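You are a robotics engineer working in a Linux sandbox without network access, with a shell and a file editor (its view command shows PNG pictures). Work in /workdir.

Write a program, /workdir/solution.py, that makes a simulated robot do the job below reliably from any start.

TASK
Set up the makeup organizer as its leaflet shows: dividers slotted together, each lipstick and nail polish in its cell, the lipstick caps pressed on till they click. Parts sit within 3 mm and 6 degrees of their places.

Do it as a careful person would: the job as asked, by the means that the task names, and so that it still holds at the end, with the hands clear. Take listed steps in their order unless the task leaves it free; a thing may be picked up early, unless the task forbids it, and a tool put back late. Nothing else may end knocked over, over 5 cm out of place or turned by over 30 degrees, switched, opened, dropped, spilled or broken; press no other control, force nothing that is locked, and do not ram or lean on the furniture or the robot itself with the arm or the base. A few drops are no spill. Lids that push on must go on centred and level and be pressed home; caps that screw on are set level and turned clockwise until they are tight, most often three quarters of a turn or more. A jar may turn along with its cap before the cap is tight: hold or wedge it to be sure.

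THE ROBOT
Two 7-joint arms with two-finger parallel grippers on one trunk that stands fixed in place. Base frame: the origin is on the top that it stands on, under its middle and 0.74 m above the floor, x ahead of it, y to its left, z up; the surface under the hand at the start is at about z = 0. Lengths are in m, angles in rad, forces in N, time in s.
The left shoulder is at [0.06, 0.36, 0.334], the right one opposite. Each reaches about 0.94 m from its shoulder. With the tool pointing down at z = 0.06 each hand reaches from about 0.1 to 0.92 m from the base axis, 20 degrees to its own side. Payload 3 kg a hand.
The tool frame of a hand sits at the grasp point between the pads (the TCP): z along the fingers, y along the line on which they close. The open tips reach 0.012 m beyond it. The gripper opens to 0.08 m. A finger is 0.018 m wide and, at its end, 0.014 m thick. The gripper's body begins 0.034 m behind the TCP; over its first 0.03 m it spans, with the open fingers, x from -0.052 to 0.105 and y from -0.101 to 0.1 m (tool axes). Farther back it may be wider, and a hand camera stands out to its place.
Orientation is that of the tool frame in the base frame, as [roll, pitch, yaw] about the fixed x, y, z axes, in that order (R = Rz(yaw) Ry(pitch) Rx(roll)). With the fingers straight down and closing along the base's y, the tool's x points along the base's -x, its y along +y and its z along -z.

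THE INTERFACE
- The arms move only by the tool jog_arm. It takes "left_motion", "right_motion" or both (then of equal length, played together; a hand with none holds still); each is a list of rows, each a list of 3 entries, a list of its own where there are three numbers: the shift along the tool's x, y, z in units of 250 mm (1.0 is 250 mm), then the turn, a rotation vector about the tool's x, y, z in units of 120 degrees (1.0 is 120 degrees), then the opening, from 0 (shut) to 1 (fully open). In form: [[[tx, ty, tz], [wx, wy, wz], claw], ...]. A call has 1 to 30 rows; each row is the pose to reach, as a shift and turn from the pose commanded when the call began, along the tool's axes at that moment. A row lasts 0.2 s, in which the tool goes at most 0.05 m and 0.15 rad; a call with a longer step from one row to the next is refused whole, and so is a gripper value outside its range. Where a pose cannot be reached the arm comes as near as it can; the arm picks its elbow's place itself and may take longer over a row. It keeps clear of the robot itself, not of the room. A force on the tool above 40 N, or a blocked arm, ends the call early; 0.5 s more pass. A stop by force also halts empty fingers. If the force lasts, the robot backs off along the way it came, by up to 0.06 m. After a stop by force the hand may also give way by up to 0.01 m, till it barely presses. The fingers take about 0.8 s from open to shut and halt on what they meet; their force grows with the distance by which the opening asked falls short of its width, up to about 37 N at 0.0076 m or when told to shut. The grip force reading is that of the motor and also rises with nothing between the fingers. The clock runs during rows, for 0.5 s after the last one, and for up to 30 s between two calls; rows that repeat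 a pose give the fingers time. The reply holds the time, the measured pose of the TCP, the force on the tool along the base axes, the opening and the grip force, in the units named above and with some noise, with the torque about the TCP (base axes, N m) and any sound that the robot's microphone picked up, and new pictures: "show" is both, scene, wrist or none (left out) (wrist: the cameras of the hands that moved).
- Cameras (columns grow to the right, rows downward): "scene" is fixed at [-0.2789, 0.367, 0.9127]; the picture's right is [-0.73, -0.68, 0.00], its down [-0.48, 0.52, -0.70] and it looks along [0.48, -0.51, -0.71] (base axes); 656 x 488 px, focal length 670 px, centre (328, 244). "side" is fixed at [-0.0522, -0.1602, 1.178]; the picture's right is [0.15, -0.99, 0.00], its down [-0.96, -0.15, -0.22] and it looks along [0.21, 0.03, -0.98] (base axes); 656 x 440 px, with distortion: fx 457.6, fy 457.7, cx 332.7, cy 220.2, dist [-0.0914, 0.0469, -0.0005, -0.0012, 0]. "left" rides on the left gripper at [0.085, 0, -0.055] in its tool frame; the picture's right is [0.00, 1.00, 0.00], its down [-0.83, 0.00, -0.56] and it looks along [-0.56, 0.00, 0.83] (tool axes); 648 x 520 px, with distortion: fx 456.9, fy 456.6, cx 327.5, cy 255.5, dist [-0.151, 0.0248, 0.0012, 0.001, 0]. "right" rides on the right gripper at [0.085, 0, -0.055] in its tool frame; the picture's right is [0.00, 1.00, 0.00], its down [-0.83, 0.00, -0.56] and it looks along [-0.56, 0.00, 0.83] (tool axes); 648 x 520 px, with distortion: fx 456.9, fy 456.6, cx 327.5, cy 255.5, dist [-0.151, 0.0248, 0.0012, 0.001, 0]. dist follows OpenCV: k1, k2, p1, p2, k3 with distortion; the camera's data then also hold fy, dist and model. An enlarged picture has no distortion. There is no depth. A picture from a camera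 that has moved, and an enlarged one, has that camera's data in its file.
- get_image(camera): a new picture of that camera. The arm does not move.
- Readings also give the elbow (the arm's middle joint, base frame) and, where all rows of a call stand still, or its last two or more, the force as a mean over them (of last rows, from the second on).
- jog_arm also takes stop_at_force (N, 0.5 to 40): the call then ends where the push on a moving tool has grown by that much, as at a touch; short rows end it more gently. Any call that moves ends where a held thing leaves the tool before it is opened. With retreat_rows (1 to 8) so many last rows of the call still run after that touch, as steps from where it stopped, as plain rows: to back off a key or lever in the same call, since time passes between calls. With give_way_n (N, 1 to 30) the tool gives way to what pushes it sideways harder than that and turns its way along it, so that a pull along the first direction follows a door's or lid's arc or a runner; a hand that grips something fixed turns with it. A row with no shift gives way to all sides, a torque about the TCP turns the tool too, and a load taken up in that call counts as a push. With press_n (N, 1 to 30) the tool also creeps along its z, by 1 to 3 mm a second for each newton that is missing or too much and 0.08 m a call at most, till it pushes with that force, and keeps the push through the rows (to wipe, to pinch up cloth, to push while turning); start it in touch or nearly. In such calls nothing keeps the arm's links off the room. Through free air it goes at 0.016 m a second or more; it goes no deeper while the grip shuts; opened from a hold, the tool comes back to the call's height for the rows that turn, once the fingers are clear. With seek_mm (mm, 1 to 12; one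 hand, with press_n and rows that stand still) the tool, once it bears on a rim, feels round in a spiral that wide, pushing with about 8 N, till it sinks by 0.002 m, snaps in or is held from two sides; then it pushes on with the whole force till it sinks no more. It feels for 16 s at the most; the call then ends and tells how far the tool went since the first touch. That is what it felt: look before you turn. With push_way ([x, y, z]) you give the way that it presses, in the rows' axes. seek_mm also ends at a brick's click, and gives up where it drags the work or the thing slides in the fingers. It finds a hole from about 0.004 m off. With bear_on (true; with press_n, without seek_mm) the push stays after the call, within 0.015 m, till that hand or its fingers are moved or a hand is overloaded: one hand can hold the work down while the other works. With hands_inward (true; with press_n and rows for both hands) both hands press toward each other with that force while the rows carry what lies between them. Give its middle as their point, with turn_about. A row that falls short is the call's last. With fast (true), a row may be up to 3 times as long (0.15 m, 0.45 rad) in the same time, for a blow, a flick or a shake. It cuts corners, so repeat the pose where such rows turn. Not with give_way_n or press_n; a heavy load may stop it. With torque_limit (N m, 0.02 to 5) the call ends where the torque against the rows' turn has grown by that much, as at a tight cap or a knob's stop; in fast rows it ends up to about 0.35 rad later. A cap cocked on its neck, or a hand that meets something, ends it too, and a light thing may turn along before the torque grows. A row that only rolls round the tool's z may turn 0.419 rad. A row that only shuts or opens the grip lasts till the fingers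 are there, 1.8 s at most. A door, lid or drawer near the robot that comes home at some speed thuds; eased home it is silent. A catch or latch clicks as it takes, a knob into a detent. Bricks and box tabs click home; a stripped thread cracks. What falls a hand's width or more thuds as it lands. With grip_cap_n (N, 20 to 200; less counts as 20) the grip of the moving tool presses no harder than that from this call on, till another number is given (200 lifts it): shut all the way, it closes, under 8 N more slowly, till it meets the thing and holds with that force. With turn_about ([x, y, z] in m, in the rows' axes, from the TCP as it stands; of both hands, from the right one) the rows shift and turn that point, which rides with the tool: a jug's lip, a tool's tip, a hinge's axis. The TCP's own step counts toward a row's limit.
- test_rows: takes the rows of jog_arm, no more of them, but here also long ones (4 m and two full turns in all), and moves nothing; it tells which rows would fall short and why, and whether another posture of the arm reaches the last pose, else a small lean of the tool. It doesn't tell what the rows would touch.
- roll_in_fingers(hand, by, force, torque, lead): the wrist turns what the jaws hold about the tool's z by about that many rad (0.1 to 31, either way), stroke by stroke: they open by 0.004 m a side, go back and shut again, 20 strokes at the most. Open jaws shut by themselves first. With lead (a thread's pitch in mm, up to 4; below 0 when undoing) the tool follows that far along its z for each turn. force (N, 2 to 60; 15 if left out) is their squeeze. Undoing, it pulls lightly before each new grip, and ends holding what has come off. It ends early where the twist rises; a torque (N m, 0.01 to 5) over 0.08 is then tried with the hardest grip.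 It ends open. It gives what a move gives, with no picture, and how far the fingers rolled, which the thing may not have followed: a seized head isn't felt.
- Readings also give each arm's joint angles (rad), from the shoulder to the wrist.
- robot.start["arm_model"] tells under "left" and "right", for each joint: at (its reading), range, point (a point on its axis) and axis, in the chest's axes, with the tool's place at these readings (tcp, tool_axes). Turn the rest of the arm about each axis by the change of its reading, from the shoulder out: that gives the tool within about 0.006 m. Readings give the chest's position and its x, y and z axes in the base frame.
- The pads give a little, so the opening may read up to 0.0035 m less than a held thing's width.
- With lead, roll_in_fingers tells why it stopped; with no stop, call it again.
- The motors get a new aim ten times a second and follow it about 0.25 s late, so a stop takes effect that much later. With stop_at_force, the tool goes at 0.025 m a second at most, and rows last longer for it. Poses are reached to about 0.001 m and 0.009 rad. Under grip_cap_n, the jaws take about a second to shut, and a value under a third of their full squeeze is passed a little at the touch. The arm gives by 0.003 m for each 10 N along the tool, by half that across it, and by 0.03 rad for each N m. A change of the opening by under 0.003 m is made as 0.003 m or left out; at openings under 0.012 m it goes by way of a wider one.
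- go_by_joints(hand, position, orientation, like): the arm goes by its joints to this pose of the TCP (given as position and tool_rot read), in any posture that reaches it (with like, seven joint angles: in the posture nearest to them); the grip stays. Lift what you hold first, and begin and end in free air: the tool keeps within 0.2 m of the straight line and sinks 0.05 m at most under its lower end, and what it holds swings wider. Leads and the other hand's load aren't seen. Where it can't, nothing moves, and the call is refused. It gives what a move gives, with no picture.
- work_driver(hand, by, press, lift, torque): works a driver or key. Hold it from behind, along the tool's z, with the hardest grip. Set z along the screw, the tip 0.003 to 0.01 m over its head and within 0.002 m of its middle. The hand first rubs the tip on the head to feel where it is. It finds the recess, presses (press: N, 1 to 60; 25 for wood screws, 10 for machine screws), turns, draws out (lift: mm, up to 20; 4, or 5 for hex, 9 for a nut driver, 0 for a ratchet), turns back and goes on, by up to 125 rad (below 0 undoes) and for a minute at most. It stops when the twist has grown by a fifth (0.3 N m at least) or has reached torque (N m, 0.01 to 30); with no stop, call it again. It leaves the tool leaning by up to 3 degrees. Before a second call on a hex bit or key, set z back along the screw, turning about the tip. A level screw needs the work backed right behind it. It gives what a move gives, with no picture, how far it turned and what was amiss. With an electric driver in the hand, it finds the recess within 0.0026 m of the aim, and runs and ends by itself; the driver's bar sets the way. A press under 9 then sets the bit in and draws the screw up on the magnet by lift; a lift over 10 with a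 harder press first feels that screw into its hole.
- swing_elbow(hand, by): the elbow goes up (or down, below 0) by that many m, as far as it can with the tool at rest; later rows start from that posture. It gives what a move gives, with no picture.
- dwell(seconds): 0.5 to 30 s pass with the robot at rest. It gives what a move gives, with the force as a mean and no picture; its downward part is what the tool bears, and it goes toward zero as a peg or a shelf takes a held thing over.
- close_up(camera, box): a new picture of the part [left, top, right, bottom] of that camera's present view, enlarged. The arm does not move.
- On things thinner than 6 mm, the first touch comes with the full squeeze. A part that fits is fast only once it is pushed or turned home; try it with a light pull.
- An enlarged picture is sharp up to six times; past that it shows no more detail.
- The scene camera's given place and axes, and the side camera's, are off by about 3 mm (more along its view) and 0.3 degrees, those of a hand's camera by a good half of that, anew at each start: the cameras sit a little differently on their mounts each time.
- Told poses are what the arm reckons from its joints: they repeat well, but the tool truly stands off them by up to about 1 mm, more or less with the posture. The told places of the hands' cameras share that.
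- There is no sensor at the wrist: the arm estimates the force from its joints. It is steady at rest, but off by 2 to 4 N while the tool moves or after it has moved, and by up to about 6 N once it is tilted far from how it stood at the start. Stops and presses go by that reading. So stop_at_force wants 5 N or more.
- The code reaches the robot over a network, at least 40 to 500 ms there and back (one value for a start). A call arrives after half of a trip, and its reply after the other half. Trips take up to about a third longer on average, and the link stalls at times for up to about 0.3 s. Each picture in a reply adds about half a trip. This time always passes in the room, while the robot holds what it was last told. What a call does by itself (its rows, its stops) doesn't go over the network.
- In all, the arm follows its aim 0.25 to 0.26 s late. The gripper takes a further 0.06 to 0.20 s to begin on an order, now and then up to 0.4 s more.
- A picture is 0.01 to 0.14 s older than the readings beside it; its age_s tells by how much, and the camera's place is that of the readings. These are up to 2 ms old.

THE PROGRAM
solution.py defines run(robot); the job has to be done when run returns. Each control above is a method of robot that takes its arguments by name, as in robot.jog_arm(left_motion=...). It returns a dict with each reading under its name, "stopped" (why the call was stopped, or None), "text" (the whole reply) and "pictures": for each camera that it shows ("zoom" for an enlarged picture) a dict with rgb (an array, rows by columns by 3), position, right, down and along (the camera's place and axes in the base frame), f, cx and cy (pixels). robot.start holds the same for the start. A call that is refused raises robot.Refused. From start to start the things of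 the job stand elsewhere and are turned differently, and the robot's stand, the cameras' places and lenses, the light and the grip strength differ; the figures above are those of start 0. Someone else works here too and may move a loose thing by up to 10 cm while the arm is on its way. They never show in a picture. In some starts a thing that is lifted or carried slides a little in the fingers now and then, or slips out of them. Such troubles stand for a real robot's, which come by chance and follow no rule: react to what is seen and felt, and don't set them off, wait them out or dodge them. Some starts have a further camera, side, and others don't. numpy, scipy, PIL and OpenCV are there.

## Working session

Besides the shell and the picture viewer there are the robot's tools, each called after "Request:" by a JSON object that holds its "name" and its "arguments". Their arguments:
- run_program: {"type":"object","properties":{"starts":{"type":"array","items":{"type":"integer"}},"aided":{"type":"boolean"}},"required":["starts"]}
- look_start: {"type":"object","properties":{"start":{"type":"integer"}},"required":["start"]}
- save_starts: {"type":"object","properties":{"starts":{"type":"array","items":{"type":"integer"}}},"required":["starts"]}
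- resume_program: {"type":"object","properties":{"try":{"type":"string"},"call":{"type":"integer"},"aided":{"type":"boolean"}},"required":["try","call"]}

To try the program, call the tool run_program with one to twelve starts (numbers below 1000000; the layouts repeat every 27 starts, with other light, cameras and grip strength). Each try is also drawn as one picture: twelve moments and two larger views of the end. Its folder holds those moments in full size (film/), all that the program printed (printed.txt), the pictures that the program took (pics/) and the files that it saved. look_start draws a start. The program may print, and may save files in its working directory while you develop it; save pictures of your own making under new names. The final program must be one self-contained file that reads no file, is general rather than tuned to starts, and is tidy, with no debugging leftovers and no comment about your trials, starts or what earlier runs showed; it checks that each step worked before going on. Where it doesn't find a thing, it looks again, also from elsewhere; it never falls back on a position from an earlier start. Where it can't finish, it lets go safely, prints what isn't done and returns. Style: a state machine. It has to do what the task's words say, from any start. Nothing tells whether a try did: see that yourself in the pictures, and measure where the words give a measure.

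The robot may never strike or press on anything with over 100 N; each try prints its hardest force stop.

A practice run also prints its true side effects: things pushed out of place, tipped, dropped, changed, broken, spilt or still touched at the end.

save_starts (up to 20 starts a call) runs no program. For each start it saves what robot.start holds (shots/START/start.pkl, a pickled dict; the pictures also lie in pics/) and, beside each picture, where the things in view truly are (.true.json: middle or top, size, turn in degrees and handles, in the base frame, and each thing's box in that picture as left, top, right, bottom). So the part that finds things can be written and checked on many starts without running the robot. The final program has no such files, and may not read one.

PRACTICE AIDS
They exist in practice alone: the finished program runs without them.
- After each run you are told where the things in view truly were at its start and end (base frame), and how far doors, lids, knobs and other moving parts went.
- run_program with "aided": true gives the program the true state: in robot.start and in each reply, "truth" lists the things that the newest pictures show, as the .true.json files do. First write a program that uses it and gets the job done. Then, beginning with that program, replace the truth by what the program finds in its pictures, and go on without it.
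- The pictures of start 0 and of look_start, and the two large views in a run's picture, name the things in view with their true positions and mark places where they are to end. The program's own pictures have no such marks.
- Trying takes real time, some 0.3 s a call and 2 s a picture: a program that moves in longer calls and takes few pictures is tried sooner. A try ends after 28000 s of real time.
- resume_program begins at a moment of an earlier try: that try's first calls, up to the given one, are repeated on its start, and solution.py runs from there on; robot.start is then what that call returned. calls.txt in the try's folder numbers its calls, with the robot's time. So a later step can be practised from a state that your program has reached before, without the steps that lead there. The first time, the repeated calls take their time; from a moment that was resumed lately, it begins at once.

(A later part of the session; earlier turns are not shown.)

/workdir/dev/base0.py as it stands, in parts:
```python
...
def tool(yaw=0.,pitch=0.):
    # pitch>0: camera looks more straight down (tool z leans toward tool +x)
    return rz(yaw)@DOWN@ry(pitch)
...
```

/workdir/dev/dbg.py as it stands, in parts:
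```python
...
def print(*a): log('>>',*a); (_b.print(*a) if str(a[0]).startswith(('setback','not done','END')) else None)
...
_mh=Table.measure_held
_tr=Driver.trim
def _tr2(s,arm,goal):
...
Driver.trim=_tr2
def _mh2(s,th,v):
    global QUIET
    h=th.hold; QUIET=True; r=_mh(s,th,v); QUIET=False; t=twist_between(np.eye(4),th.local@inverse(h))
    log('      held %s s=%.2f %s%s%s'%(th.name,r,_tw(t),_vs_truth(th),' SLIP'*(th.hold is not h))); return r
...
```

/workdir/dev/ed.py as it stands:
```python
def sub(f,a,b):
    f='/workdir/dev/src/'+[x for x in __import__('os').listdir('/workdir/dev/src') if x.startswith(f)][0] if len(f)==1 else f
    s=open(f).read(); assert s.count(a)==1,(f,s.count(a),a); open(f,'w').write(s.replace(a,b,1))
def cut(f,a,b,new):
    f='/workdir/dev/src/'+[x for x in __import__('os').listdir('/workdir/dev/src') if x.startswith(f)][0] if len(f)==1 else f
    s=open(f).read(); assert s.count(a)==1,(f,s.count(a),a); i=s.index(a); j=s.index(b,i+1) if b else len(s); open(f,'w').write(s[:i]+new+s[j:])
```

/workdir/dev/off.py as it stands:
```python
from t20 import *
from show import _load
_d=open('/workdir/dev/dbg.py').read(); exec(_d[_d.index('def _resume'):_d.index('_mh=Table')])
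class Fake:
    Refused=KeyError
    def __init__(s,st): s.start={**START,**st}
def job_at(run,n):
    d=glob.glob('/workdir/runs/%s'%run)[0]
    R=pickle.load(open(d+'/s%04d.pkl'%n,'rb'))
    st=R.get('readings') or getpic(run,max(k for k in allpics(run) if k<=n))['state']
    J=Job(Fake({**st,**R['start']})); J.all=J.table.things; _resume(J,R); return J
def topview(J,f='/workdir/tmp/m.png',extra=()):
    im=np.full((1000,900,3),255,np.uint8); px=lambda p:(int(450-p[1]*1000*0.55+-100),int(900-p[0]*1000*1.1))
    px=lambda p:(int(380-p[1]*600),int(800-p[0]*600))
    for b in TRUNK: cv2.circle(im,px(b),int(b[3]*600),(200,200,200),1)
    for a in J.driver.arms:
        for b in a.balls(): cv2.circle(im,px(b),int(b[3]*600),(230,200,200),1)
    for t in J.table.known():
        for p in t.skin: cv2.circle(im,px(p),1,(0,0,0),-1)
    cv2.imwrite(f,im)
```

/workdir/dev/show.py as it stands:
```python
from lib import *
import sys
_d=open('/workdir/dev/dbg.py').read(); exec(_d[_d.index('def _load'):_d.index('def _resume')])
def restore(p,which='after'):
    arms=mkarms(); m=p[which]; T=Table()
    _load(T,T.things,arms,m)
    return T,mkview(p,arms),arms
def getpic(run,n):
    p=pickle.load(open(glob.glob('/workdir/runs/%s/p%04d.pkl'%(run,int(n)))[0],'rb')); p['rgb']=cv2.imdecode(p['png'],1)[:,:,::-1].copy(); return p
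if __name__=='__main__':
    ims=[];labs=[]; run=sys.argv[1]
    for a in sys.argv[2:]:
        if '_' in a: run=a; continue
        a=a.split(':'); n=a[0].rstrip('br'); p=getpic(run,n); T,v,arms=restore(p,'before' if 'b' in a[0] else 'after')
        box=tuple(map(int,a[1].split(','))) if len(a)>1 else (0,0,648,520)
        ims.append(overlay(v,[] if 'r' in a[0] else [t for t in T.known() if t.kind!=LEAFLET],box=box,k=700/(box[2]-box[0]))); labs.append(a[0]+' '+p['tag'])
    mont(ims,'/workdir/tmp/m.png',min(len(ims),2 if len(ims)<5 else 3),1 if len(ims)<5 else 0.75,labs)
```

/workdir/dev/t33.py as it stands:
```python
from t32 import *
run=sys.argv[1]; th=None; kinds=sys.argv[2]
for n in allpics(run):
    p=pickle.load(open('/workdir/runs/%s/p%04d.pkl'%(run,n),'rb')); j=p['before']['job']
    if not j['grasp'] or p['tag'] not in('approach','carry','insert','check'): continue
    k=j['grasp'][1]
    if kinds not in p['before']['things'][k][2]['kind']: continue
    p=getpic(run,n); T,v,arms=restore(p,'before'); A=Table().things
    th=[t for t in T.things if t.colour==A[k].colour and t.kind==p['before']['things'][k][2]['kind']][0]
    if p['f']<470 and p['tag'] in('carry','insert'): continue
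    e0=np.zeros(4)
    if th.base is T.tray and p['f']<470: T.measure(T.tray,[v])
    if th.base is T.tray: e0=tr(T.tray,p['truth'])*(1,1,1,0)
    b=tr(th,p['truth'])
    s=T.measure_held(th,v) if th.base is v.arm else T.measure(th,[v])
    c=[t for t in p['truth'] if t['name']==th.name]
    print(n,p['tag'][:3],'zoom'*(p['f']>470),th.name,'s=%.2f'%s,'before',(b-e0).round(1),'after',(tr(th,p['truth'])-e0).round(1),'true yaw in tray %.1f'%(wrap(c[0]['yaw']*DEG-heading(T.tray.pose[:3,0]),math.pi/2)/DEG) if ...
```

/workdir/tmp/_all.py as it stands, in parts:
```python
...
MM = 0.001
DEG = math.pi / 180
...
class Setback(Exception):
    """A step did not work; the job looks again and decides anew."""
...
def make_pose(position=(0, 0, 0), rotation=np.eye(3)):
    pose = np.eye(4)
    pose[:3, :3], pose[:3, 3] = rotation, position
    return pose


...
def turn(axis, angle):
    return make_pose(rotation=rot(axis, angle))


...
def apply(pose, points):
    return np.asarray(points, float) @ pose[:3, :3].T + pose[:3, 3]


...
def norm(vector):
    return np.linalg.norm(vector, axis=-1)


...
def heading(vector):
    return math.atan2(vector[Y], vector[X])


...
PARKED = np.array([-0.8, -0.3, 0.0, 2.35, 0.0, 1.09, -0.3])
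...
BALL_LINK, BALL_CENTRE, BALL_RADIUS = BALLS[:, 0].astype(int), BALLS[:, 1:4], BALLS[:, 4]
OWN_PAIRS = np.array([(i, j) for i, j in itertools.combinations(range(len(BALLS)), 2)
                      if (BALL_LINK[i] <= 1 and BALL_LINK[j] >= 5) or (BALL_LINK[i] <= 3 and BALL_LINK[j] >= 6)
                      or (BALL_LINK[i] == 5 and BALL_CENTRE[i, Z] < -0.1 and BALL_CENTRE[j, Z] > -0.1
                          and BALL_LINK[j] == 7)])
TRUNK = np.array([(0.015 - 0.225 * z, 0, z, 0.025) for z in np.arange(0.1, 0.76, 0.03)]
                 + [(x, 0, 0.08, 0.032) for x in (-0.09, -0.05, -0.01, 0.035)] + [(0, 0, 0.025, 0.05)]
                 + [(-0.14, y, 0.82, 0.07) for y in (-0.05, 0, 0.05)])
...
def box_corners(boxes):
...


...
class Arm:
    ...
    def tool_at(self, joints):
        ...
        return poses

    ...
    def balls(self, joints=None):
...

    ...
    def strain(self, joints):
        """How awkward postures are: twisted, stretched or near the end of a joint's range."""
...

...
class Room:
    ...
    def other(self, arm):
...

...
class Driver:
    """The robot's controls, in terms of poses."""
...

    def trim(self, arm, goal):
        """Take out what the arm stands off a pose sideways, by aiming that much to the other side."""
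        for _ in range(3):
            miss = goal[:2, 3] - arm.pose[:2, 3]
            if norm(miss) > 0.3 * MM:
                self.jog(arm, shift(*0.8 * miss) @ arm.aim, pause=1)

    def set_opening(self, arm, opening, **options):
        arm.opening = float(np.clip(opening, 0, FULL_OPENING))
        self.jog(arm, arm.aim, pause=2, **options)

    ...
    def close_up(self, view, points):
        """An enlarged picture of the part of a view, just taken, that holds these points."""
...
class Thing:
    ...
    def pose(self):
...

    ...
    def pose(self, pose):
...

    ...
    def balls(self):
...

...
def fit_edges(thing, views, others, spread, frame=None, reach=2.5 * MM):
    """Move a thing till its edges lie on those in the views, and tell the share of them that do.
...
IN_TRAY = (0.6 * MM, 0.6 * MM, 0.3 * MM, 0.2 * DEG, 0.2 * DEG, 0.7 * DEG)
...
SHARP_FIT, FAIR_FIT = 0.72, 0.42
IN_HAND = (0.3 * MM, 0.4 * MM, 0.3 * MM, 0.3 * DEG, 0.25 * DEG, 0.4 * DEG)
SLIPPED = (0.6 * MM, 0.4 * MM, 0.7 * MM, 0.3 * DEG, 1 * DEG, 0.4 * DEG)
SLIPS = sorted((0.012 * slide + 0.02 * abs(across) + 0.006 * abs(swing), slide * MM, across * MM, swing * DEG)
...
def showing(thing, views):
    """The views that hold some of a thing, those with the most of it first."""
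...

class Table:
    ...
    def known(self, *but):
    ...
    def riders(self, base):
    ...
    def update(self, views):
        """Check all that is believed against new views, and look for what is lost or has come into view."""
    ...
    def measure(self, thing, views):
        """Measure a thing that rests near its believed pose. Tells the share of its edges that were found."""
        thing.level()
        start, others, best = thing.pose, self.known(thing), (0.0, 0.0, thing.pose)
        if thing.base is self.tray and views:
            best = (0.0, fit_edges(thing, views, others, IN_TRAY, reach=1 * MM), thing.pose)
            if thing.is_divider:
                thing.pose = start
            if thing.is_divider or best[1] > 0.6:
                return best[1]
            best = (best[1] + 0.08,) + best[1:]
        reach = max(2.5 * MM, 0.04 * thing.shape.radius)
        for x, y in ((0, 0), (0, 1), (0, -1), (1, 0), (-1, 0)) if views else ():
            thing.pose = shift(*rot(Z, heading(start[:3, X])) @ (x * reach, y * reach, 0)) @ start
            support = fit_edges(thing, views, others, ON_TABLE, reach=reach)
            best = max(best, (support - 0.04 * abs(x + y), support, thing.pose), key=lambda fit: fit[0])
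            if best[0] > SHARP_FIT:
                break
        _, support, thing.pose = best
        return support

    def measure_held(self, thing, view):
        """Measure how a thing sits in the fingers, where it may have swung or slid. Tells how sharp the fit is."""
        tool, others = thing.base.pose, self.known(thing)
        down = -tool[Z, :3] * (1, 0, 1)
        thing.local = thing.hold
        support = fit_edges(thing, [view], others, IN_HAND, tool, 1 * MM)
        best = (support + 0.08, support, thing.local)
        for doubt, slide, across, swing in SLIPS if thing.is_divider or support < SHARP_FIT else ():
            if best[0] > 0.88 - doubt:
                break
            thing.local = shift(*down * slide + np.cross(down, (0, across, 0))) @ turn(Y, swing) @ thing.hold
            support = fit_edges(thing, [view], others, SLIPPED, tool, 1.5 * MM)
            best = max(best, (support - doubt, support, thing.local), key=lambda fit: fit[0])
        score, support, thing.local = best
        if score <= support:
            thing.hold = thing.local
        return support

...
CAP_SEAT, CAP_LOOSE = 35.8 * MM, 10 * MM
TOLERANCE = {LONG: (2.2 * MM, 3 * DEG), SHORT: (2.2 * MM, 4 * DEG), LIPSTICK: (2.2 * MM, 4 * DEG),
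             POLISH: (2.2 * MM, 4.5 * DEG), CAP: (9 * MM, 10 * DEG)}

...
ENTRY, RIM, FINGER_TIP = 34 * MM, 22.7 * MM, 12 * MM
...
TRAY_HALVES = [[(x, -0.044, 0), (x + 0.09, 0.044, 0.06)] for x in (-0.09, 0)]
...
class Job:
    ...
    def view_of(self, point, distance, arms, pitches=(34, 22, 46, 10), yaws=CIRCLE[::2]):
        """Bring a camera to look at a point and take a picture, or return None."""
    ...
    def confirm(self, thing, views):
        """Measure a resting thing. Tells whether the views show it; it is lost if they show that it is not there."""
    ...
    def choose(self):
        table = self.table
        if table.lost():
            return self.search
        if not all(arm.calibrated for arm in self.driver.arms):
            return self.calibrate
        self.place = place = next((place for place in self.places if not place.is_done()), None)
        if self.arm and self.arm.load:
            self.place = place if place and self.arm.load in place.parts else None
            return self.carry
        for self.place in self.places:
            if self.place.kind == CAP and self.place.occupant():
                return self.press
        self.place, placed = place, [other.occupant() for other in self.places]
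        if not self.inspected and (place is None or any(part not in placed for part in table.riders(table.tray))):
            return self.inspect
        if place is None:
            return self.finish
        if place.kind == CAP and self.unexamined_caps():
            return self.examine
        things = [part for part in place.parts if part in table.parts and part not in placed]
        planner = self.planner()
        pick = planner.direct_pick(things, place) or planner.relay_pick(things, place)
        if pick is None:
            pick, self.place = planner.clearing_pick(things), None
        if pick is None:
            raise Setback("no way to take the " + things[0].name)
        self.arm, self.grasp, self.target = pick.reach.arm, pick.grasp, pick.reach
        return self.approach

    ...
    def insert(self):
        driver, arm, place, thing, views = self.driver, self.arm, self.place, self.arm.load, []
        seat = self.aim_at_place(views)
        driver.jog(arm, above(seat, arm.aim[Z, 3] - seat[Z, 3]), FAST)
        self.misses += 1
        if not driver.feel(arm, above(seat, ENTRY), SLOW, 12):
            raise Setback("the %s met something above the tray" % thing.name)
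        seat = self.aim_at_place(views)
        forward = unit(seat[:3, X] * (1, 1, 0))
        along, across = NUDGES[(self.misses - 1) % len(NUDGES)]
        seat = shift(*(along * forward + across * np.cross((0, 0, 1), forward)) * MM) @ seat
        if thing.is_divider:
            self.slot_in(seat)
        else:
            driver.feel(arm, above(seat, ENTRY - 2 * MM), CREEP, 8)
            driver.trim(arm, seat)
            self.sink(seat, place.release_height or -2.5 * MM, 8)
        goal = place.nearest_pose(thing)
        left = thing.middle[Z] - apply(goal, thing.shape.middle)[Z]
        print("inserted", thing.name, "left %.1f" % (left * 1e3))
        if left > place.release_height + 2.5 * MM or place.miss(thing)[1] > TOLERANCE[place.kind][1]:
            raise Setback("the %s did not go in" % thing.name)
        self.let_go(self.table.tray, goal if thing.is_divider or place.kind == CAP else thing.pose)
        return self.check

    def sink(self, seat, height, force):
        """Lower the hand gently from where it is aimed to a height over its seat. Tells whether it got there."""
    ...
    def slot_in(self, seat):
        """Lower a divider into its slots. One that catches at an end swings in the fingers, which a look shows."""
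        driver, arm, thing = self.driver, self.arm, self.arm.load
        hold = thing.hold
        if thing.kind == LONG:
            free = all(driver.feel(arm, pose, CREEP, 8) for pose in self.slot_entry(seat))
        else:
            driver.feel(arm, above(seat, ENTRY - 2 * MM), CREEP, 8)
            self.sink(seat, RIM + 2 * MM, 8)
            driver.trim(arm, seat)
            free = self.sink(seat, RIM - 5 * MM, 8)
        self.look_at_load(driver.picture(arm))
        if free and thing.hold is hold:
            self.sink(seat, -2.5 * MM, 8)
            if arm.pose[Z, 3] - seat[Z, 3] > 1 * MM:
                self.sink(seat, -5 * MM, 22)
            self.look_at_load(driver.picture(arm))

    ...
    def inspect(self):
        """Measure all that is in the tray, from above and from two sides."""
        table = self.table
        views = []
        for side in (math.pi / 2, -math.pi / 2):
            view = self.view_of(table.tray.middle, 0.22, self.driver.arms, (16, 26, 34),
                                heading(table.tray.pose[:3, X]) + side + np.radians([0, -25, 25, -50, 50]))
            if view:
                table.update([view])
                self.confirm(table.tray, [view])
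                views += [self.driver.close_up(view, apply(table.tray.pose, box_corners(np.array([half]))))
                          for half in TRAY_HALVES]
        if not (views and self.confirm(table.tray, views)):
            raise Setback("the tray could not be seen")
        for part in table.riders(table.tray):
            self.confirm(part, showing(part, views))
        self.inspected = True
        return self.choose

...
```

```bash
cd /workdir/dev; cat > /tmp/a.py <<'E'
from ed import *
cut('f','        if thing.base is self.tray and views:','        reach = max(2.5','''        if thing.base is self.tray and not thing.is_round and views:
            support = fit_edges(thing, views, others, IN_TRAY, reach=1 * MM)
            best, thing.pose = (support + 0.15, support, start), start
            if thing.is_divider or support > 0.5:
                return support
''')
cut('f','        tool, others = thing.base.pose, self.known(thing)','        best = (support + 0.08','''        tool, others = thing.base.pose, self.known(thing)
        down = -tool[Z, :3] * (1, 0, 1)
        frame = tool @ turn(Y, math.atan2(thing.hold[X, Z], thing.hold[Z, Z]))
        spin = (0.4 if thing.is_divider else 2) * DEG
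        thing.local = thing.hold
        support = fit_edges(thing, [view], others, (*IN_HAND, spin), frame, 1 * MM)
''')
sub('f','SLIPPED, tool, 1.5 * MM)','(*SLIPPED, spin), frame, 1.5 * MM)')
sub('f','0.3 * DEG, 0.25 * DEG, 0.4 * DEG)','0.3 * DEG, 0.25 * DEG)')
sub('f','0.3 * DEG, 1 * DEG, 0.4 * DEG)','0.3 * DEG, 1 * DEG)')
cut('c','    def trim(self','    def set_opening','')
sub('h','''            driver.trim(arm, seat)
            self.sink(seat, place''','''            self.sink(seat, place''')
sub('h','''            self.sink(seat, RIM + 2 * MM, 8)
            driver.trim(arm, seat)
''','')
cut('/workdir/dev/dbg.py','_tr=Driver.trim','def _mh2','')
cut('h','        table = self.table\n        views = []\n        for side','        self.inspected = True','''        tray, sightings = self.table.tray, collections.defaultdict(list)
        for side in (math.pi / 2, -math.pi / 2):
            view = self.view_of(tray.middle, 0.22, self.driver.arms, (16, 26, 34),
                                heading(tray.pose[:3, X]) + side + np.radians([0, -25, 25, -50, 50]))
            if view is None:
                continue
            self.table.update([view])
            self.confirm(tray, [view])
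            views = [self.driver.close_up(view, apply(tray.pose, box_corners(np.array([half]))))
                     for half in TRAY_HALVES]
            self.confirm(tray, [view] + views)
            for part in self.table.riders(tray):
                if self.confirm(part, showing(part, views)):
                    sightings[part].append(part.local[:3, 3])
        if not sightings:
            raise Setback("the tray could not be seen")
        for part, places in sightings.items():
            part.local = make_pose(np.mean(places, 0), part.local[:3, :3])
''')
sub('h','"""Measure all that is in the tray, from above and from two sides."""','"""Measure all that is in the tray from two sides."""')
sub('g','POLISH: (2.2 * MM, 4.5 * DEG)','POLISH: (2.9 * MM, 5 * DEG)')
sub('g','LIPSTICK: (2.2 * MM, 4 * DEG)','LIPSTICK: (2.3 * MM, 4 * DEG)')
E
./py /tmp/a.py; ./py t33.py 018_start10 polish 2>&1 | cut -c1-150 | grep "^[0-9]* \(car\|ins\)" | cut -d' ' -f1,7- | head -9; cd ../runs; grep -c "REFUSED" 018*/log.txt 015*/log.txt | tr '\n' ' '; grep -h "REFUSED" 018*/log.txt | cut -c1-250 | sed 's/[0-9.]\+/N/g' | sort | uniq -c; grep -h -A4 "REFUSED" 018_start8/log.txt | cut -c1-220 | head -60
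```

```text
797 s=0.74 before [-0.2 -0.4 -1.   3.6] after [-0.5 -1.  -0.3  0.8] true yaw in tray -40.2
802 s=0.77 before [-0.4  0.1  1.2  3.1] after [ 0.9  0.6 -0.   0.5] true yaw in tray -3.4
806 s=0.66 before [ 0.7  0.7 -0.2  0.6] after [ 0.1  0.8 -0.   4.4] true yaw in tray -0.4
838 s=0.75 before [-0.3 -0.9 -0.4  0.6] after [-0.1 -0.9 -0.1 -0. ] true yaw in tray 1.7
842 s=0.79 before [ 0.8 -0.7 -0.3 -1.1] after [ 0.3 -0.6 -0.2 -0.4] true yaw in tray -0.5
846 s=0.73 before [ 0.5 -0.2 -0.1 -0.4] after [ 0.4 -0.4 -0.2 -1.1] true yaw in tray 0.5
877 s=0.79 before [-0.3  1.5 -1.8  1.6] after [-0.5  1.5 -1.3  0.1] true yaw in tray -42.5
881 s=0.77 before [-0.5  0.9 -2.   0.6] after [-0.5  0.9 -1.2 -0.6] true yaw in tray -1.3
885 s=0.81 before [-0.9  1.2 -1.  -1.1] after [-0.8  0.7 -1.  -0.1] true yaw in tray 0.7
018_start1/log.txt:6 018_start10/log.txt:0 018_start4/log.txt:4 018_start5/log.txt:0 018_start6/log.txt:0 018_start7/log.txt:0 018_start8/log.txt:26 018_start9/log.txt:0 015_start10/log.txt:0 015_start11/log.txt:0 015_start4/log.txt:8 015_start5/log.txt:0 015_start6/log.txt:7 015_start7/log.txt:0 015_start8/log.txt:0 015_start9/log.txt:0      36   REFUSED go_by_joints it found no way there; nothing moved
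  REFUSED go_by_joints it found no way there; nothing moved
    #654 1295.5 jog r p[405.5 -409.7 80.8] F[-1.6, -1.8, 1.7] gap 23.3/27 
    #655 1297.0 jog r p[390.2 -415.5 77.2] F[-2.4, 0.5, 1.6] gap 23.3/27 
    #656 1298.6 jog r p[365.8 -421.5 78.9] F[-1.9, -0.3, 1.7] gap 23.3/27 
  REFUSED go_by_joints it found no way there; nothing moved
    #657 1300.3 jog r p[328.5 -421.4 80.4] F[-1.5, 0.0, 1.2] gap 23.3/28 
    #658 1301.7 jog r p[288.2 -417.7 88.9] F[-1.2, -1.4, 1.4] gap 23.3/27 
    #659 1303.1 jog r p[255.6 -411.1 99.8] F[-0.7, -0.5, 1.2] gap 23.3/27 right hand out of reach, approached as far as the arm can: row 3 (row 3: the arm would meet the robot's body; short by 0.008 m and 0.07 rad)
      go_by_joints missed right [ 0.766  0.225 -0.381  2.806  2.538 -0.468 -3.481] [-0.881 -0.01   0.896  0.051 -0.314 -0.08   0.383] None
  REFUSED go_by_joints it found no way there; nothing moved
    #660 1304.5 jog r p[254.3 -410.8 100.3] F[-1.0, 0.2, 1.5] gap 23.3/27 right hand out of reach, approached as far as the arm can: row 1 (row 1: the arm would meet the robot's body; short by 0.005 m and 0.017 rad)
      go_by_joints missed right [ 0.326  0.22   0.067  2.832  2.381 -0.508 -3.289] [-0.439 -0.011  0.45   0.03  -0.156 -0.038  0.193] None
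  REFUSED go_by_joints it found no way there; nothing moved
    #661 1305.8 jog r p[254.5 -410.9 100.2] F[-0.8, -0.1, 1.4] gap 23.3/27 right hand out of reach, approached as far as the arm can: row 1 (row 1: the arm would meet the robot's body; short by 0.005 m and 0.017 rad)
      go_by_joints missed right [ 0.327  0.217  0.068  2.834  2.381 -0.507 -3.288] [-0.44  -0.006  0.449  0.027 -0.157 -0.039  0.192] None
  REFUSED go_by_joints it found no way there; nothing moved
    #662 1307.1 jog r p[254.5 -410.9 100.2] F[-0.9, -0.1, 1.5] gap 23.3/27 right hand out of reach, approached as far as the arm can: row 1 (row 1: the arm would meet the robot's body; short by 0.005 m and 0.017 rad)
      go_by_joints missed right [ 0.327  0.218  0.068  2.834  2.381 -0.507 -3.288] [-0.44  -0.007  0.449  0.027 -0.157 -0.039  0.192] None
>> setback: the right arm found no way
RECOVER #662 [1307s] 
--
  REFUSED go_by_joints it found no way there; nothing moved
    #667 1319.7 jog r p[258.5 -415.7 133.2] F[-1.5, -1.9, 1.5] gap 23.3/27 
    #668 1320.8 jog r p[257.9 -418.3 120.1] F[-2.0, 0.2, 2.3] gap 23.3/27 
    #669 1321.8 jog r p[254.2 -417.6 104.7] F[-1.8, -1.4, 1.0] gap 23.3/26 
  REFUSED go_by_joints it found no way there; nothing moved
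    #670 1323.2 jog r p[254.1 -417.7 104.8] F[-2.0, -1.6, 1.2] gap 23.3/27 right hand out of reach, approached as far as the arm can: row 1 (row 1: the arm would meet the robot's body; short by 0.01 m and 0.035 rad)
      go_by_joints missed right [ 0.421  0.202 -0.011  2.832  2.403 -0.505 -3.32 ] [ 0.694  0.096 -0.773 -0.055  0.294  0.083 -0.34 ] None
  REFUSED go_by_joints it found no way there; nothing moved
    #671 1324.5 jog r p[254.1 -417.7 104.8] F[-2.0, -1.6, 1.1] gap 23.3/27 right hand out of reach, approached as far as the arm can: row 1 (row 1: the arm would meet the robot's body; short by 0.006 m and 0.017 rad)
      go_by_joints missed right [ 0.768  0.25  -0.397  2.804  2.55  -0.464 -3.49 ] [ 0.347  0.048 -0.387 -0.027  0.147  0.042 -0.17 ] None
  REFUSED go_by_joints it found no way there; nothing moved
    #672 1325.9 jog r p[254.1 -417.7 104.8] F[-2.0, -1.7, 1.1] gap 23.3/27 right hand out of reach, approached as far as the arm can: row 1 (row 1: the arm would meet the robot's body; short by 0.006 m and 0.017 rad)
      go_by_joints missed right [ 0.768  0.25  -0.397  2.804  2.55  -0.464 -3.49 ] [ 0.347  0.048 -0.387 -0.027  0.147  0.042 -0.17 ] None
  REFUSED go_by_joints it found no way there; nothing moved
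    #673 1327.2 jog r p[254.1 -417.7 104.8] F[-2.0, -1.5, 1.2] gap 23.3/27 right hand out of reach, approached as far as the arm can: row 1 (row 1: the arm would meet the robot's body; short by 0.006 m and 0.017 rad)
      go_by_joints missed right [ 0.768  0.25  -0.397  2.804  2.55  -0.464 -3.49 ] [ 0.347  0.048 -0.387 -0.027  0.147  0.042 -0.17 ] None
>> setback: the right arm found no way
RECOVER #673 [1327s] 
--
  REFUSED go_by_joints it found no way there; nothing moved
    #681 1350.3 jog r p[495.2 -355.4 142.8] F[-2.2, -0.8, 2.5] gap 23.3/27 
    #682 1351.7 jog r p[450.0 -407.9 114.0] F[-1.7, -0.3, 1.7] gap 23.3/27 
    #683 1353.1 jog r p[414.9 -468.9 103.0] F[-1.5, -0.3, 0.4] gap 23.3/27 
      go_by_joints missed right [ 1.057  0.484 -1.293  2.551 -2.46  -0.136  1.64 ] [ 0.166  0.214 -0.229  0.285  1.254 -0.218 -1.258] None
  REFUSED go_by_joints it found no way there; nothing moved
    #686 1358.8 jog r p[321.8 -433.9 94.8] F[-1.4, -1.7, 0.4] gap 23.3/27 
    #687 1360.2 jog r p[278.7 -414.2 94.4] F[-2.6, -1.0, 1.2] gap 23.3/27 
    #688 1361.6 jog r p[254.8 -410.8 100.7] F[-1.6, -0.4, 0.6] gap 23.3/27 right hand out of reach, approached as far as the arm can: row 3 (row 3: the arm would meet the robot's body; short by 0.008 m and 0.052 rad)
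      go_by_joints missed right [ 1.48   0.614 -1.415  2.785 -2.669 -0.442  1.438] [ 0.017  0.147 -0.11   0.041  0.313 -0.064 -0.333] None
  REFUSED go_by_joints it found no way there; nothing moved
    #689 1363.0 jog r p[255.0 -410.8 100.6] F[-1.7, -0.3, 0.7] gap 23.3/27 right hand out of reach, approached as far as the arm can: row 1 (row 1: the arm would meet the robot's body; short by 0.005 m and 0.017 rad)
      go_by_joints missed right [ 1.48   0.614 -1.415  2.785 -2.669 -0.442  1.438] [ 0.017  0.147 -0.11   0.041  0.313 -0.062 -0.333] None
  REFUSED go_by_joints it found no way there; nothing moved
    #690 1364.3 jog r p[255.0 -410.8 100.6] F[-1.6, -0.5, 0.8] gap 23.3/27 right hand out of reach, approached as far as the arm can: row 1 (row 1: the arm would meet the robot's body; short by 0.005 m and 0.017 rad)
      go_by_joints missed right [ 1.48   0.614 -1.415  2.785 -2.669 -0.442  1.438] [ 0.017  0.147 -0.11   0.041  0.313 -0.062 -0.333] None
>> setback: the right arm found no way
RECOVER #690 [1364s] 
--
  REFUSED go_by_joints it found no way there; nothing moved
```

```bash
cd /workdir/runs; grep -h -B2 -A5 "REFUSED" 018_start1/log.txt 018_start4/log.txt | cut -c1-200 | head -64; grep -n "setback" 018_start9/log.txt;  grep -B22 "did not close" 018_start9/log.txt | cut -c1-160 | tail -24
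```

```text
APPROACH #496 [986s] lipstick cap left tilt 52
    #497 991.0 jog l p[169.6 -141.8 169.4] F[0.9, 1.5, 0.5] gap 41.4/0 
  REFUSED go_by_joints it found no way there; nothing moved
    #500 997.2 jog l p[376.2 -244.9 226.8] F[2.2, -0.8, 1.4] gap 41.4/0 
    #501 999.0 jog l p[302.3 -295.5 170.2] F[2.9, -0.1, 0.8] gap 41.4/0 
    #502 1000.8 jog l p[217.6 -318.7 106.0] F[2.3, -0.6, 1.6] gap 41.4/0 left hand out of reach, approached as far as the arm can: row 4 (row 4: the arm would meet the robot's body; short by 0.007 m a
      go_by_joints missed left [1.307 0.665 0.059 1.808 2.119 0.347 0.705] [-0.234  0.023  0.257 -0.023 -0.023 -0.101 -0.131] None
  REFUSED go_by_joints it found no way there; nothing moved
    #503 1002.4 jog l p[217.7 -318.7 106.3] F[2.4, -0.6, 1.2] gap 41.4/0 left hand out of reach, approached as far as the arm can: row 1 (row 1: the arm would meet the robot's body; short by 0.004 m a
      go_by_joints missed left [1.307 0.665 0.059 1.808 2.119 0.347 0.705] [-0.235  0.023  0.259 -0.023 -0.025 -0.101 -0.127] None
  REFUSED go_by_joints it found no way there; nothing moved
    #504 1004.0 jog l p[217.7 -318.7 106.3] F[2.3, -0.6, 1.2] gap 41.4/0 left hand out of reach, approached as far as the arm can: row 1 (row 1: the arm would meet the robot's body; short by 0.005 m a
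      go_by_joints missed left [1.307 0.665 0.059 1.808 2.119 0.347 0.705] [-0.235  0.023  0.259 -0.023 -0.025 -0.101 -0.127] None
  REFUSED go_by_joints it found no way there; nothing moved
    #505 1005.6 jog l p[217.7 -318.7 106.3] F[2.2, -0.7, 1.3] gap 41.4/0 left hand out of reach, approached as far as the arm can: row 1 (row 1: the arm would meet the robot's body; short by 0.005 m a
      go_by_joints missed left [1.307 0.665 0.059 1.808 2.119 0.347 0.705] [-0.235  0.023  0.259 -0.023 -0.025 -0.101 -0.127] None
>> setback: the left arm found no way
RECOVER #505 [1006s] 
CHOOSE #505 [1006s] 
APPROACH #505 [1006s] lipstick cap right tilt 52
    #506 1008.0 jog r p[375.3 -684.6 349.3] F[-0.4, 1.4, 0.5] gap 42.1/0 
  REFUSED go_by_joints it found no way there; nothing moved
    #514 1025.6 jog r p[284.2 -327.4 126.9] F[0.4, -1.3, 0.8] gap 42.1/0 
    #515 1027.1 jog r p[246.2 -318.0 112.3] F[0.0, -1.2, 0.2] gap 42.1/0 
    #516 1028.7 jog r p[216.5 -320.3 103.1] F[1.7, 0.0, 2.7] gap 42.1/0 right hand out of reach, approached as far as the arm can: row 3 (row 3: the arm would meet the robot's body; short by 0.004 m a
      go_by_joints missed right [ 1.111 -0.086 -0.377  3.003 -0.584  1.104 -0.118] [-0.401  0.002  0.391 -0.005  0.038 -0.018 -0.027] None
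  REFUSED go_by_joints it found no way there; nothing moved
    #517 1030.4 jog r p[216.7 -320.4 103.3] F[0.9, -0.3, 2.6] gap 42.1/0 
    #518 1031.6 jog r p[216.7 -320.4 103.3] F[1.3, -0.5, 2.6] gap 42.1/0 
    #519 1032.8 jog r p[216.7 -320.4 103.3] F[1.2, -0.6, 2.4] gap 42.1/0 
    #520 picture
      fit lipstick cap s=0.85 d[-0.5 0.1 0.0](0.5) vs truth [0.1 -0.0 -0.4] tilt 90/90
--
    #763 picture
      held purple nail polish s=0.42 [2.5 -0.9 -2.2](-0.63 -1.71 -0.81) vs truth [-0.3 1.2 0.6] tilt 2/0
  REFUSED go_by_joints it found no way there; nothing moved
    #770 1297.2 jog l p[375.9 249.8 148.1] F[1.0, -1.0, -1.8] gap 17.0/23 
    #771 1298.9 jog l p[363.1 277.6 148.2] F[2.1, 0.0, -0.6] gap 17.0/23 
    #772 1300.1 jog l p[349.4 299.9 150.3] F[3.5, -2.0, -1.4] gap 17.0/23 
      go_by_joints missed left [-1.828  1.364  1.699  2.916 -1.393  1.396 -0.747] [-0.237 -0.668  0.298  0.056  0.421 -0.619 -0.236] None
  REFUSED go_by_joints it found no way there; nothing moved
    #773 1301.2 jog l p[349.0 301.8 159.5] F[2.0, -1.4, -2.3] gap 17.0/23 
    #774 1302.0 jog l p[348.4 302.5 159.2] F[2.1, -1.4, -1.6] gap 17.0/23 
    #775 1302.9 jog l p[350.6 300.4 150.1] F[2.0, -1.7, -1.2] gap 17.0/23 
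      go_by_joints missed left [-1.828  1.364  1.699  2.916 -1.393  1.396 -0.747] [-0.228 -0.668  0.291  0.053  0.417 -0.616 -0.234] None
  REFUSED go_by_joints it found no way there; nothing moved
    #776 1304.0 jog l p[348.5 301.6 159.2] F[0.6, -1.3, -2.3] gap 17.0/23 
    #777 1304.8 jog l p[349.2 302.3 159.0] F[0.3, -1.5, -1.8] gap 17.0/23 
    #778 1305.7 jog l p[350.0 299.8 150.4] F[1.2, -0.3, 1.3] gap 17.0/23 
      go_by_joints missed left [-1.828  1.364  1.699  2.916 -1.393  1.396 -0.747] [-0.226 -0.662  0.289  0.053  0.414 -0.611 -0.23 ] None
  REFUSED go_by_joints it found no way there; nothing moved
    #779 1306.8 jog l p[348.3 301.6 159.5] F[1.8, -2.2, -2.1] gap 17.0/24 
    #780 1307.7 jog l p[348.9 302.9 158.9] F[0.2, -1.2, -2.0] gap 17.0/23 
    #781 1308.6 jog l p[350.1 300.2 149.3] F[1.0, -2.7, 1.1] gap 17.0/23 
      go_by_joints missed left [-1.828  1.364  1.699  2.916 -1.393  1.396 -0.747] [-0.23  -0.676  0.294  0.053  0.421 -0.621 -0.236] None
>> setback: the left arm found no way
137:>> setback: the short divider did not go in
577:>> setback: the lipstick cap did not go in
681:>> setback: the lipstick cap did not go in
710:>> setback: the lipstick cap did not go in
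736:>> setback: the lipstick cap did not go in
765:>> setback: the lipstick cap did not go in
792:>> setback: the lipstick cap did not go in
873:>> setback: the fingers did not close on the lipstick cap
876:>> END t=1222 real=1364 setbacks=8
      fit tray s=0.67 d[0.2 -0.1 0.3](0.1) vs truth [0.7 -0.8 -0.6] tilt 0/0
      fit pink capped lipstick s=0.71 d[0.2 -0.2 -0.4](0.0) vs truth [-0.2 -1.4 -0.8] tilt 0/0
    #638 picture
      fit pink capped lipstick s=0.73 d[0.5 0.3 0.5](-0.0) vs truth [0.3 -1.1 -0.3] tilt 0/0
CHOOSE #638 [1174s] 
APPROACH #638 [1174s] lipstick cap left tilt 38
    #639 1201.1 jog l p[289.0 -116.3 169.8] F[0.0, -0.5, -1.3] gap 41.6/0 
    #643 picture
      fit lipstick cap s=0.74 d[-1.3 0.3 0.4](0.5) vs truth [0.3 0.0 -0.1] tilt 90/90
    #644 picture
      fit lipstick cap s=0.74 d[0.5 0.2 -0.4](-0.1) vs truth [0.8 0.2 -0.5] tilt 90/90
    #645 1208.4 jog l p[217.4 -304.1 102.6] F[0.1, -1.4, 1.0] gap 41.6/0 
    #646 1212.6 jog l p[217.6 -303.9 52.5] F[-0.7, -1.8, 1.4] gap 41.6/0 
    #647 picture
      fit lipstick cap s=0.74 d[0.1 -0.2 0.4](-0.0) vs truth [0.9 0.1 -0.1] tilt 90/90
    #648 picture
      fit lipstick cap s=0.68 d[-0.0 0.1 0.1](-0.1) vs truth [0.9 0.1 -0.0] tilt 90/90
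    #649 1214.7 jog l p[217.6 -303.8 52.5] F[-0.5, -1.7, 1.4] gap 41.6/0 
TAKE #649 [1215s] 
    #650 1218.0 jog l p[217.6 -303.6 18.2] F[1.5, -1.1, 1.2] gap 41.6/0 
    #651 1219.8 jog l p[217.5 -303.5 18.1] F[1.6, -1.0, 1.3] gap 0.0/33 
    #652 1221.6 jog l p[217.5 -303.5 18.0] F[1.7, -1.2, 1.5] gap 41.6/0 
>> setback: the fingers did not close on the lipstick cap
```

```bash
cd /workdir/dev; cat > /tmp/a.py <<'E'
from off import *
J=job_at('018_start1',496); L,R=J.driver.arms
def rep(arm,q,oq=PARKED):
    q=np.array(q); b=arm.balls(q); o=J.room.other(arm).balls(oq)
    res=[]
    for i,j in OWN_PAIRS: res.append((norm(b[i,:3]-b[j,:3])-b[i,3]-b[j,3],'own',i,BALL_LINK[i],j,BALL_LINK[j]))
    for i in range(len(b)):
        for j in range(len(o)): res.append((norm(b[i,:3]-o[j,:3])-b[i,3]-o[j,3],'other',i,BALL_LINK[i],j,BALL_LINK[j]))
        for j,t in enumerate(TRUNK): res.append((norm(b[i,:3]-t[:3])-b[i,3]-t[3],'trunk',i,BALL_LINK[i],j,0))
    print(arm.name,q,arm.tool_at(q)[:3,3],arm.tool_at(q)[:3,Z],arm.tool_at(q)[:3,X],'strain %.2f'%arm.strain(q))
    for r in sorted(res)[:4]: print('    %.1f'%(r[0]*1e3),*r[1:])
for arm,q,d in ((L,[1.307,0.665,0.059,1.808,2.119,0.347,0.705],[-0.234,0.023,0.257,-0.023,-0.023,-0.101,-0.131]),(R,[1.111,-0.086,-0.377,3.003,-0.584,1.104,-0.118],[-0.401,0.002,0.391,-0.005,0.038,-0.018,-0.027]),
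  (R,[0.766,0.225,-0.381,2.806,2.538,-0.468,-3.481],[-0.881,-0.01,0.896,0.051,-0.314,-0.08,0.383]),(R,[1.48,0.614,-1.415,2.785,-2.669,-0.442,1.438],[0.017,0.147,-0.11,0.041,0.313,-0.064,-0.333]),
  (L,[-1.828,1.364,1.699,2.916,-1.393,1.396,-0.747],[-0.237,-0.668,0.298,0.056,0.421,-0.619,-0.236])):
    rep(arm,q); rep(arm,np.add(q,d))
print(L.limits)
E
./py /tmp/a.py; grep -h -A12 "REFUSED" /workdir/runs/015_start[46]/log.txt | grep missed | cut -c1-150 | sort | uniq | head
```

```text
left [1.307 0.665 0.059 1.808 2.119 0.347 0.705] [ 0.212 -0.32   0.102] [-0.15  -0.773 -0.616] [-0.117 -0.605  0.787] strain 0.97
    20.4 other 25 5 9 2
    28.1 other 26 6 9 2
    42.5 other 34 7 2 0
    44.5 other 34 7 3 0
left [1.073 0.688 0.316 1.785 2.096 0.246 0.574] [ 0.218 -0.319  0.106] [-0.151 -0.775 -0.613] [-0.138 -0.598  0.79 ] strain 1.25
    29.1 other 26 6 9 2
    35.9 other 25 5 9 2
    48.9 other 34 7 2 0
    50.0 other 34 7 3 0
right [ 1.111 -0.086 -0.377  3.003 -0.584  1.104 -0.118] [ 0.213 -0.32   0.102] [-0.15  -0.773 -0.616] [-0.118 -0.605  0.788] strain 1.70
    42.7 own 2 0 33 7
    44.5 own 3 0 33 7
    62.2 own 7 1 35 7
    62.9 own 3 0 30 7
right [ 0.71  -0.084  0.014  2.998 -0.546  1.086 -0.145] [ 0.217 -0.32   0.103] [-0.168 -0.763 -0.624] [-0.141 -0.608  0.781] strain 1.51
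    47.8 own 2 0 33 7
    49.4 own 3 0 33 7
    67.8 own 3 0 30 7
    68.0 own 4 0 33 7
right [ 0.766  0.225 -0.381  2.806  2.538 -0.468 -3.481] [ 0.248 -0.409  0.102] [-0.109 -0.405 -0.908] [-0.235 -0.877  0.42 ] strain 3.90
    31.7 own 3 0 33 7
    38.1 own 3 0 30 7
    38.5 own 2 0 33 7
    38.8 own 4 0 30 7
right [-0.115  0.215  0.515  2.857  2.224 -0.548 -3.098] [ 0.255 -0.411  0.1  ] [-0.094 -0.383 -0.919] [-0.291 -0.872  0.394] strain 4.44
    39.6 own 3 0 33 7
    43.7 own 2 0 33 7
    44.5 own 3 0 30 7
    47.0 own 4 0 30 7
right [ 1.48   0.614 -1.415  2.785 -2.669 -0.442  1.438] [ 0.248 -0.409  0.102] [-0.108 -0.404 -0.908] [-0.235 -0.877  0.419] strain 4.06
    31.8 own 3 0 33 7
    38.2 own 3 0 30 7
    38.2 own 5 1 28 6
    38.7 own 2 0 33 7
right [ 1.497  0.761 -1.525  2.826 -2.356 -0.506  1.105] [ 0.255 -0.411  0.101] [-0.099 -0.394 -0.914] [-0.292 -0.866  0.406] strain 4.47
    39.0 own 5 1 24 5
    39.4 own 3 0 33 7
    39.7 own 5 1 28 6
    41.7 own 5 1 27 6
left [-1.828  1.364  1.699  2.916 -1.393  1.396 -0.747] [0.35 0.3  0.15] [-0.005 -0.005 -1.   ] [ 0.259  0.966 -0.006] strain 2.04
    62.4 own 9 2 26 6
    81.1 own 6 1 24 5
    89.6 own 6 1 23 5
    90.7 own 9 2 30 7
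left [-2.065  0.696  1.997  2.972 -0.972  0.777 -0.983] [0.35 0.3  0.15] [-0.003 -0.006 -1.   ] [ 0.259  0.966 -0.006] strain 2.59
    54.5 own 9 2 26 6
    78.6 own 6 1 24 5
    87.5 own 6 1 23 5
    88.8 own 6 1 25 5
[[-2.862  2.862]
 [-1.728  1.728]
 [-2.862  2.862]
 [ 0.105  3.037]
 [-2.862  2.862]
 [-0.576  3.124]
 [-3.648  2.077]]
      go_by_joints missed left [ 0.089  0.226  1.05   2.678  2.611 -0.4   -0.995] [-0.127 -1.408  0.556  0.354 -1.042  1.566  1.587] None
      go_by_joints missed right [ 0.37   0.117 -0.527  2.732 -1.863 -0.074 -1.16 ] [ 0.237  0.082 -0.115 -0.168 -0.671 -0.083  0.82 ] None
      go_by_joints missed right [-0.141 -1.033 -0.434  1.697  0.257  1.646 -0.336] [-0.651  0.244  0.031 -0.048  0.462  0.235 -0.355] None
      go_by_joints missed right [-2.414  1.326  1.565  2.894 -1.371  1.531 -2.528] [-0.152 -0.794  0.289  0.064  0.483 -0.697 -0.289] None
      go_by_joints missed right [-2.414  1.326  1.565  2.894 -1.371  1.531 -2.528] [-0.152 -0.797  0.289  0.063  0.491 -0.7   -0.296] None
      go_by_joints missed right [-2.49   0.929  1.71   2.926 -1.129  1.182 -2.672] [-0.118 -0.309  0.178  0.034  0.23  -0.26  -0.152] None
      go_by_joints missed right [-2.511  0.973  1.727  2.927 -1.135  1.226 -2.676] [-0.117 -0.294  0.163  0.031  0.213 -0.254 -0.146] None
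      go_by_joints missed right [-2.533  1.488  1.524  2.874 -1.397  1.624 -2.208] [-0.092 -0.898  0.246  0.07   0.524 -0.783 -0.312] None
      go_by_joints missed right [-2.579  1.039  1.647  2.909 -1.135  1.233 -2.364] [-0.088 -0.362  0.158  0.037  0.259 -0.298 -0.172] None
      go_by_joints missed right [-2.6    1.083  1.665  2.91  -1.137  1.28  -2.372] [-0.095 -0.352  0.154  0.036  0.242 -0.296 -0.166] None
```

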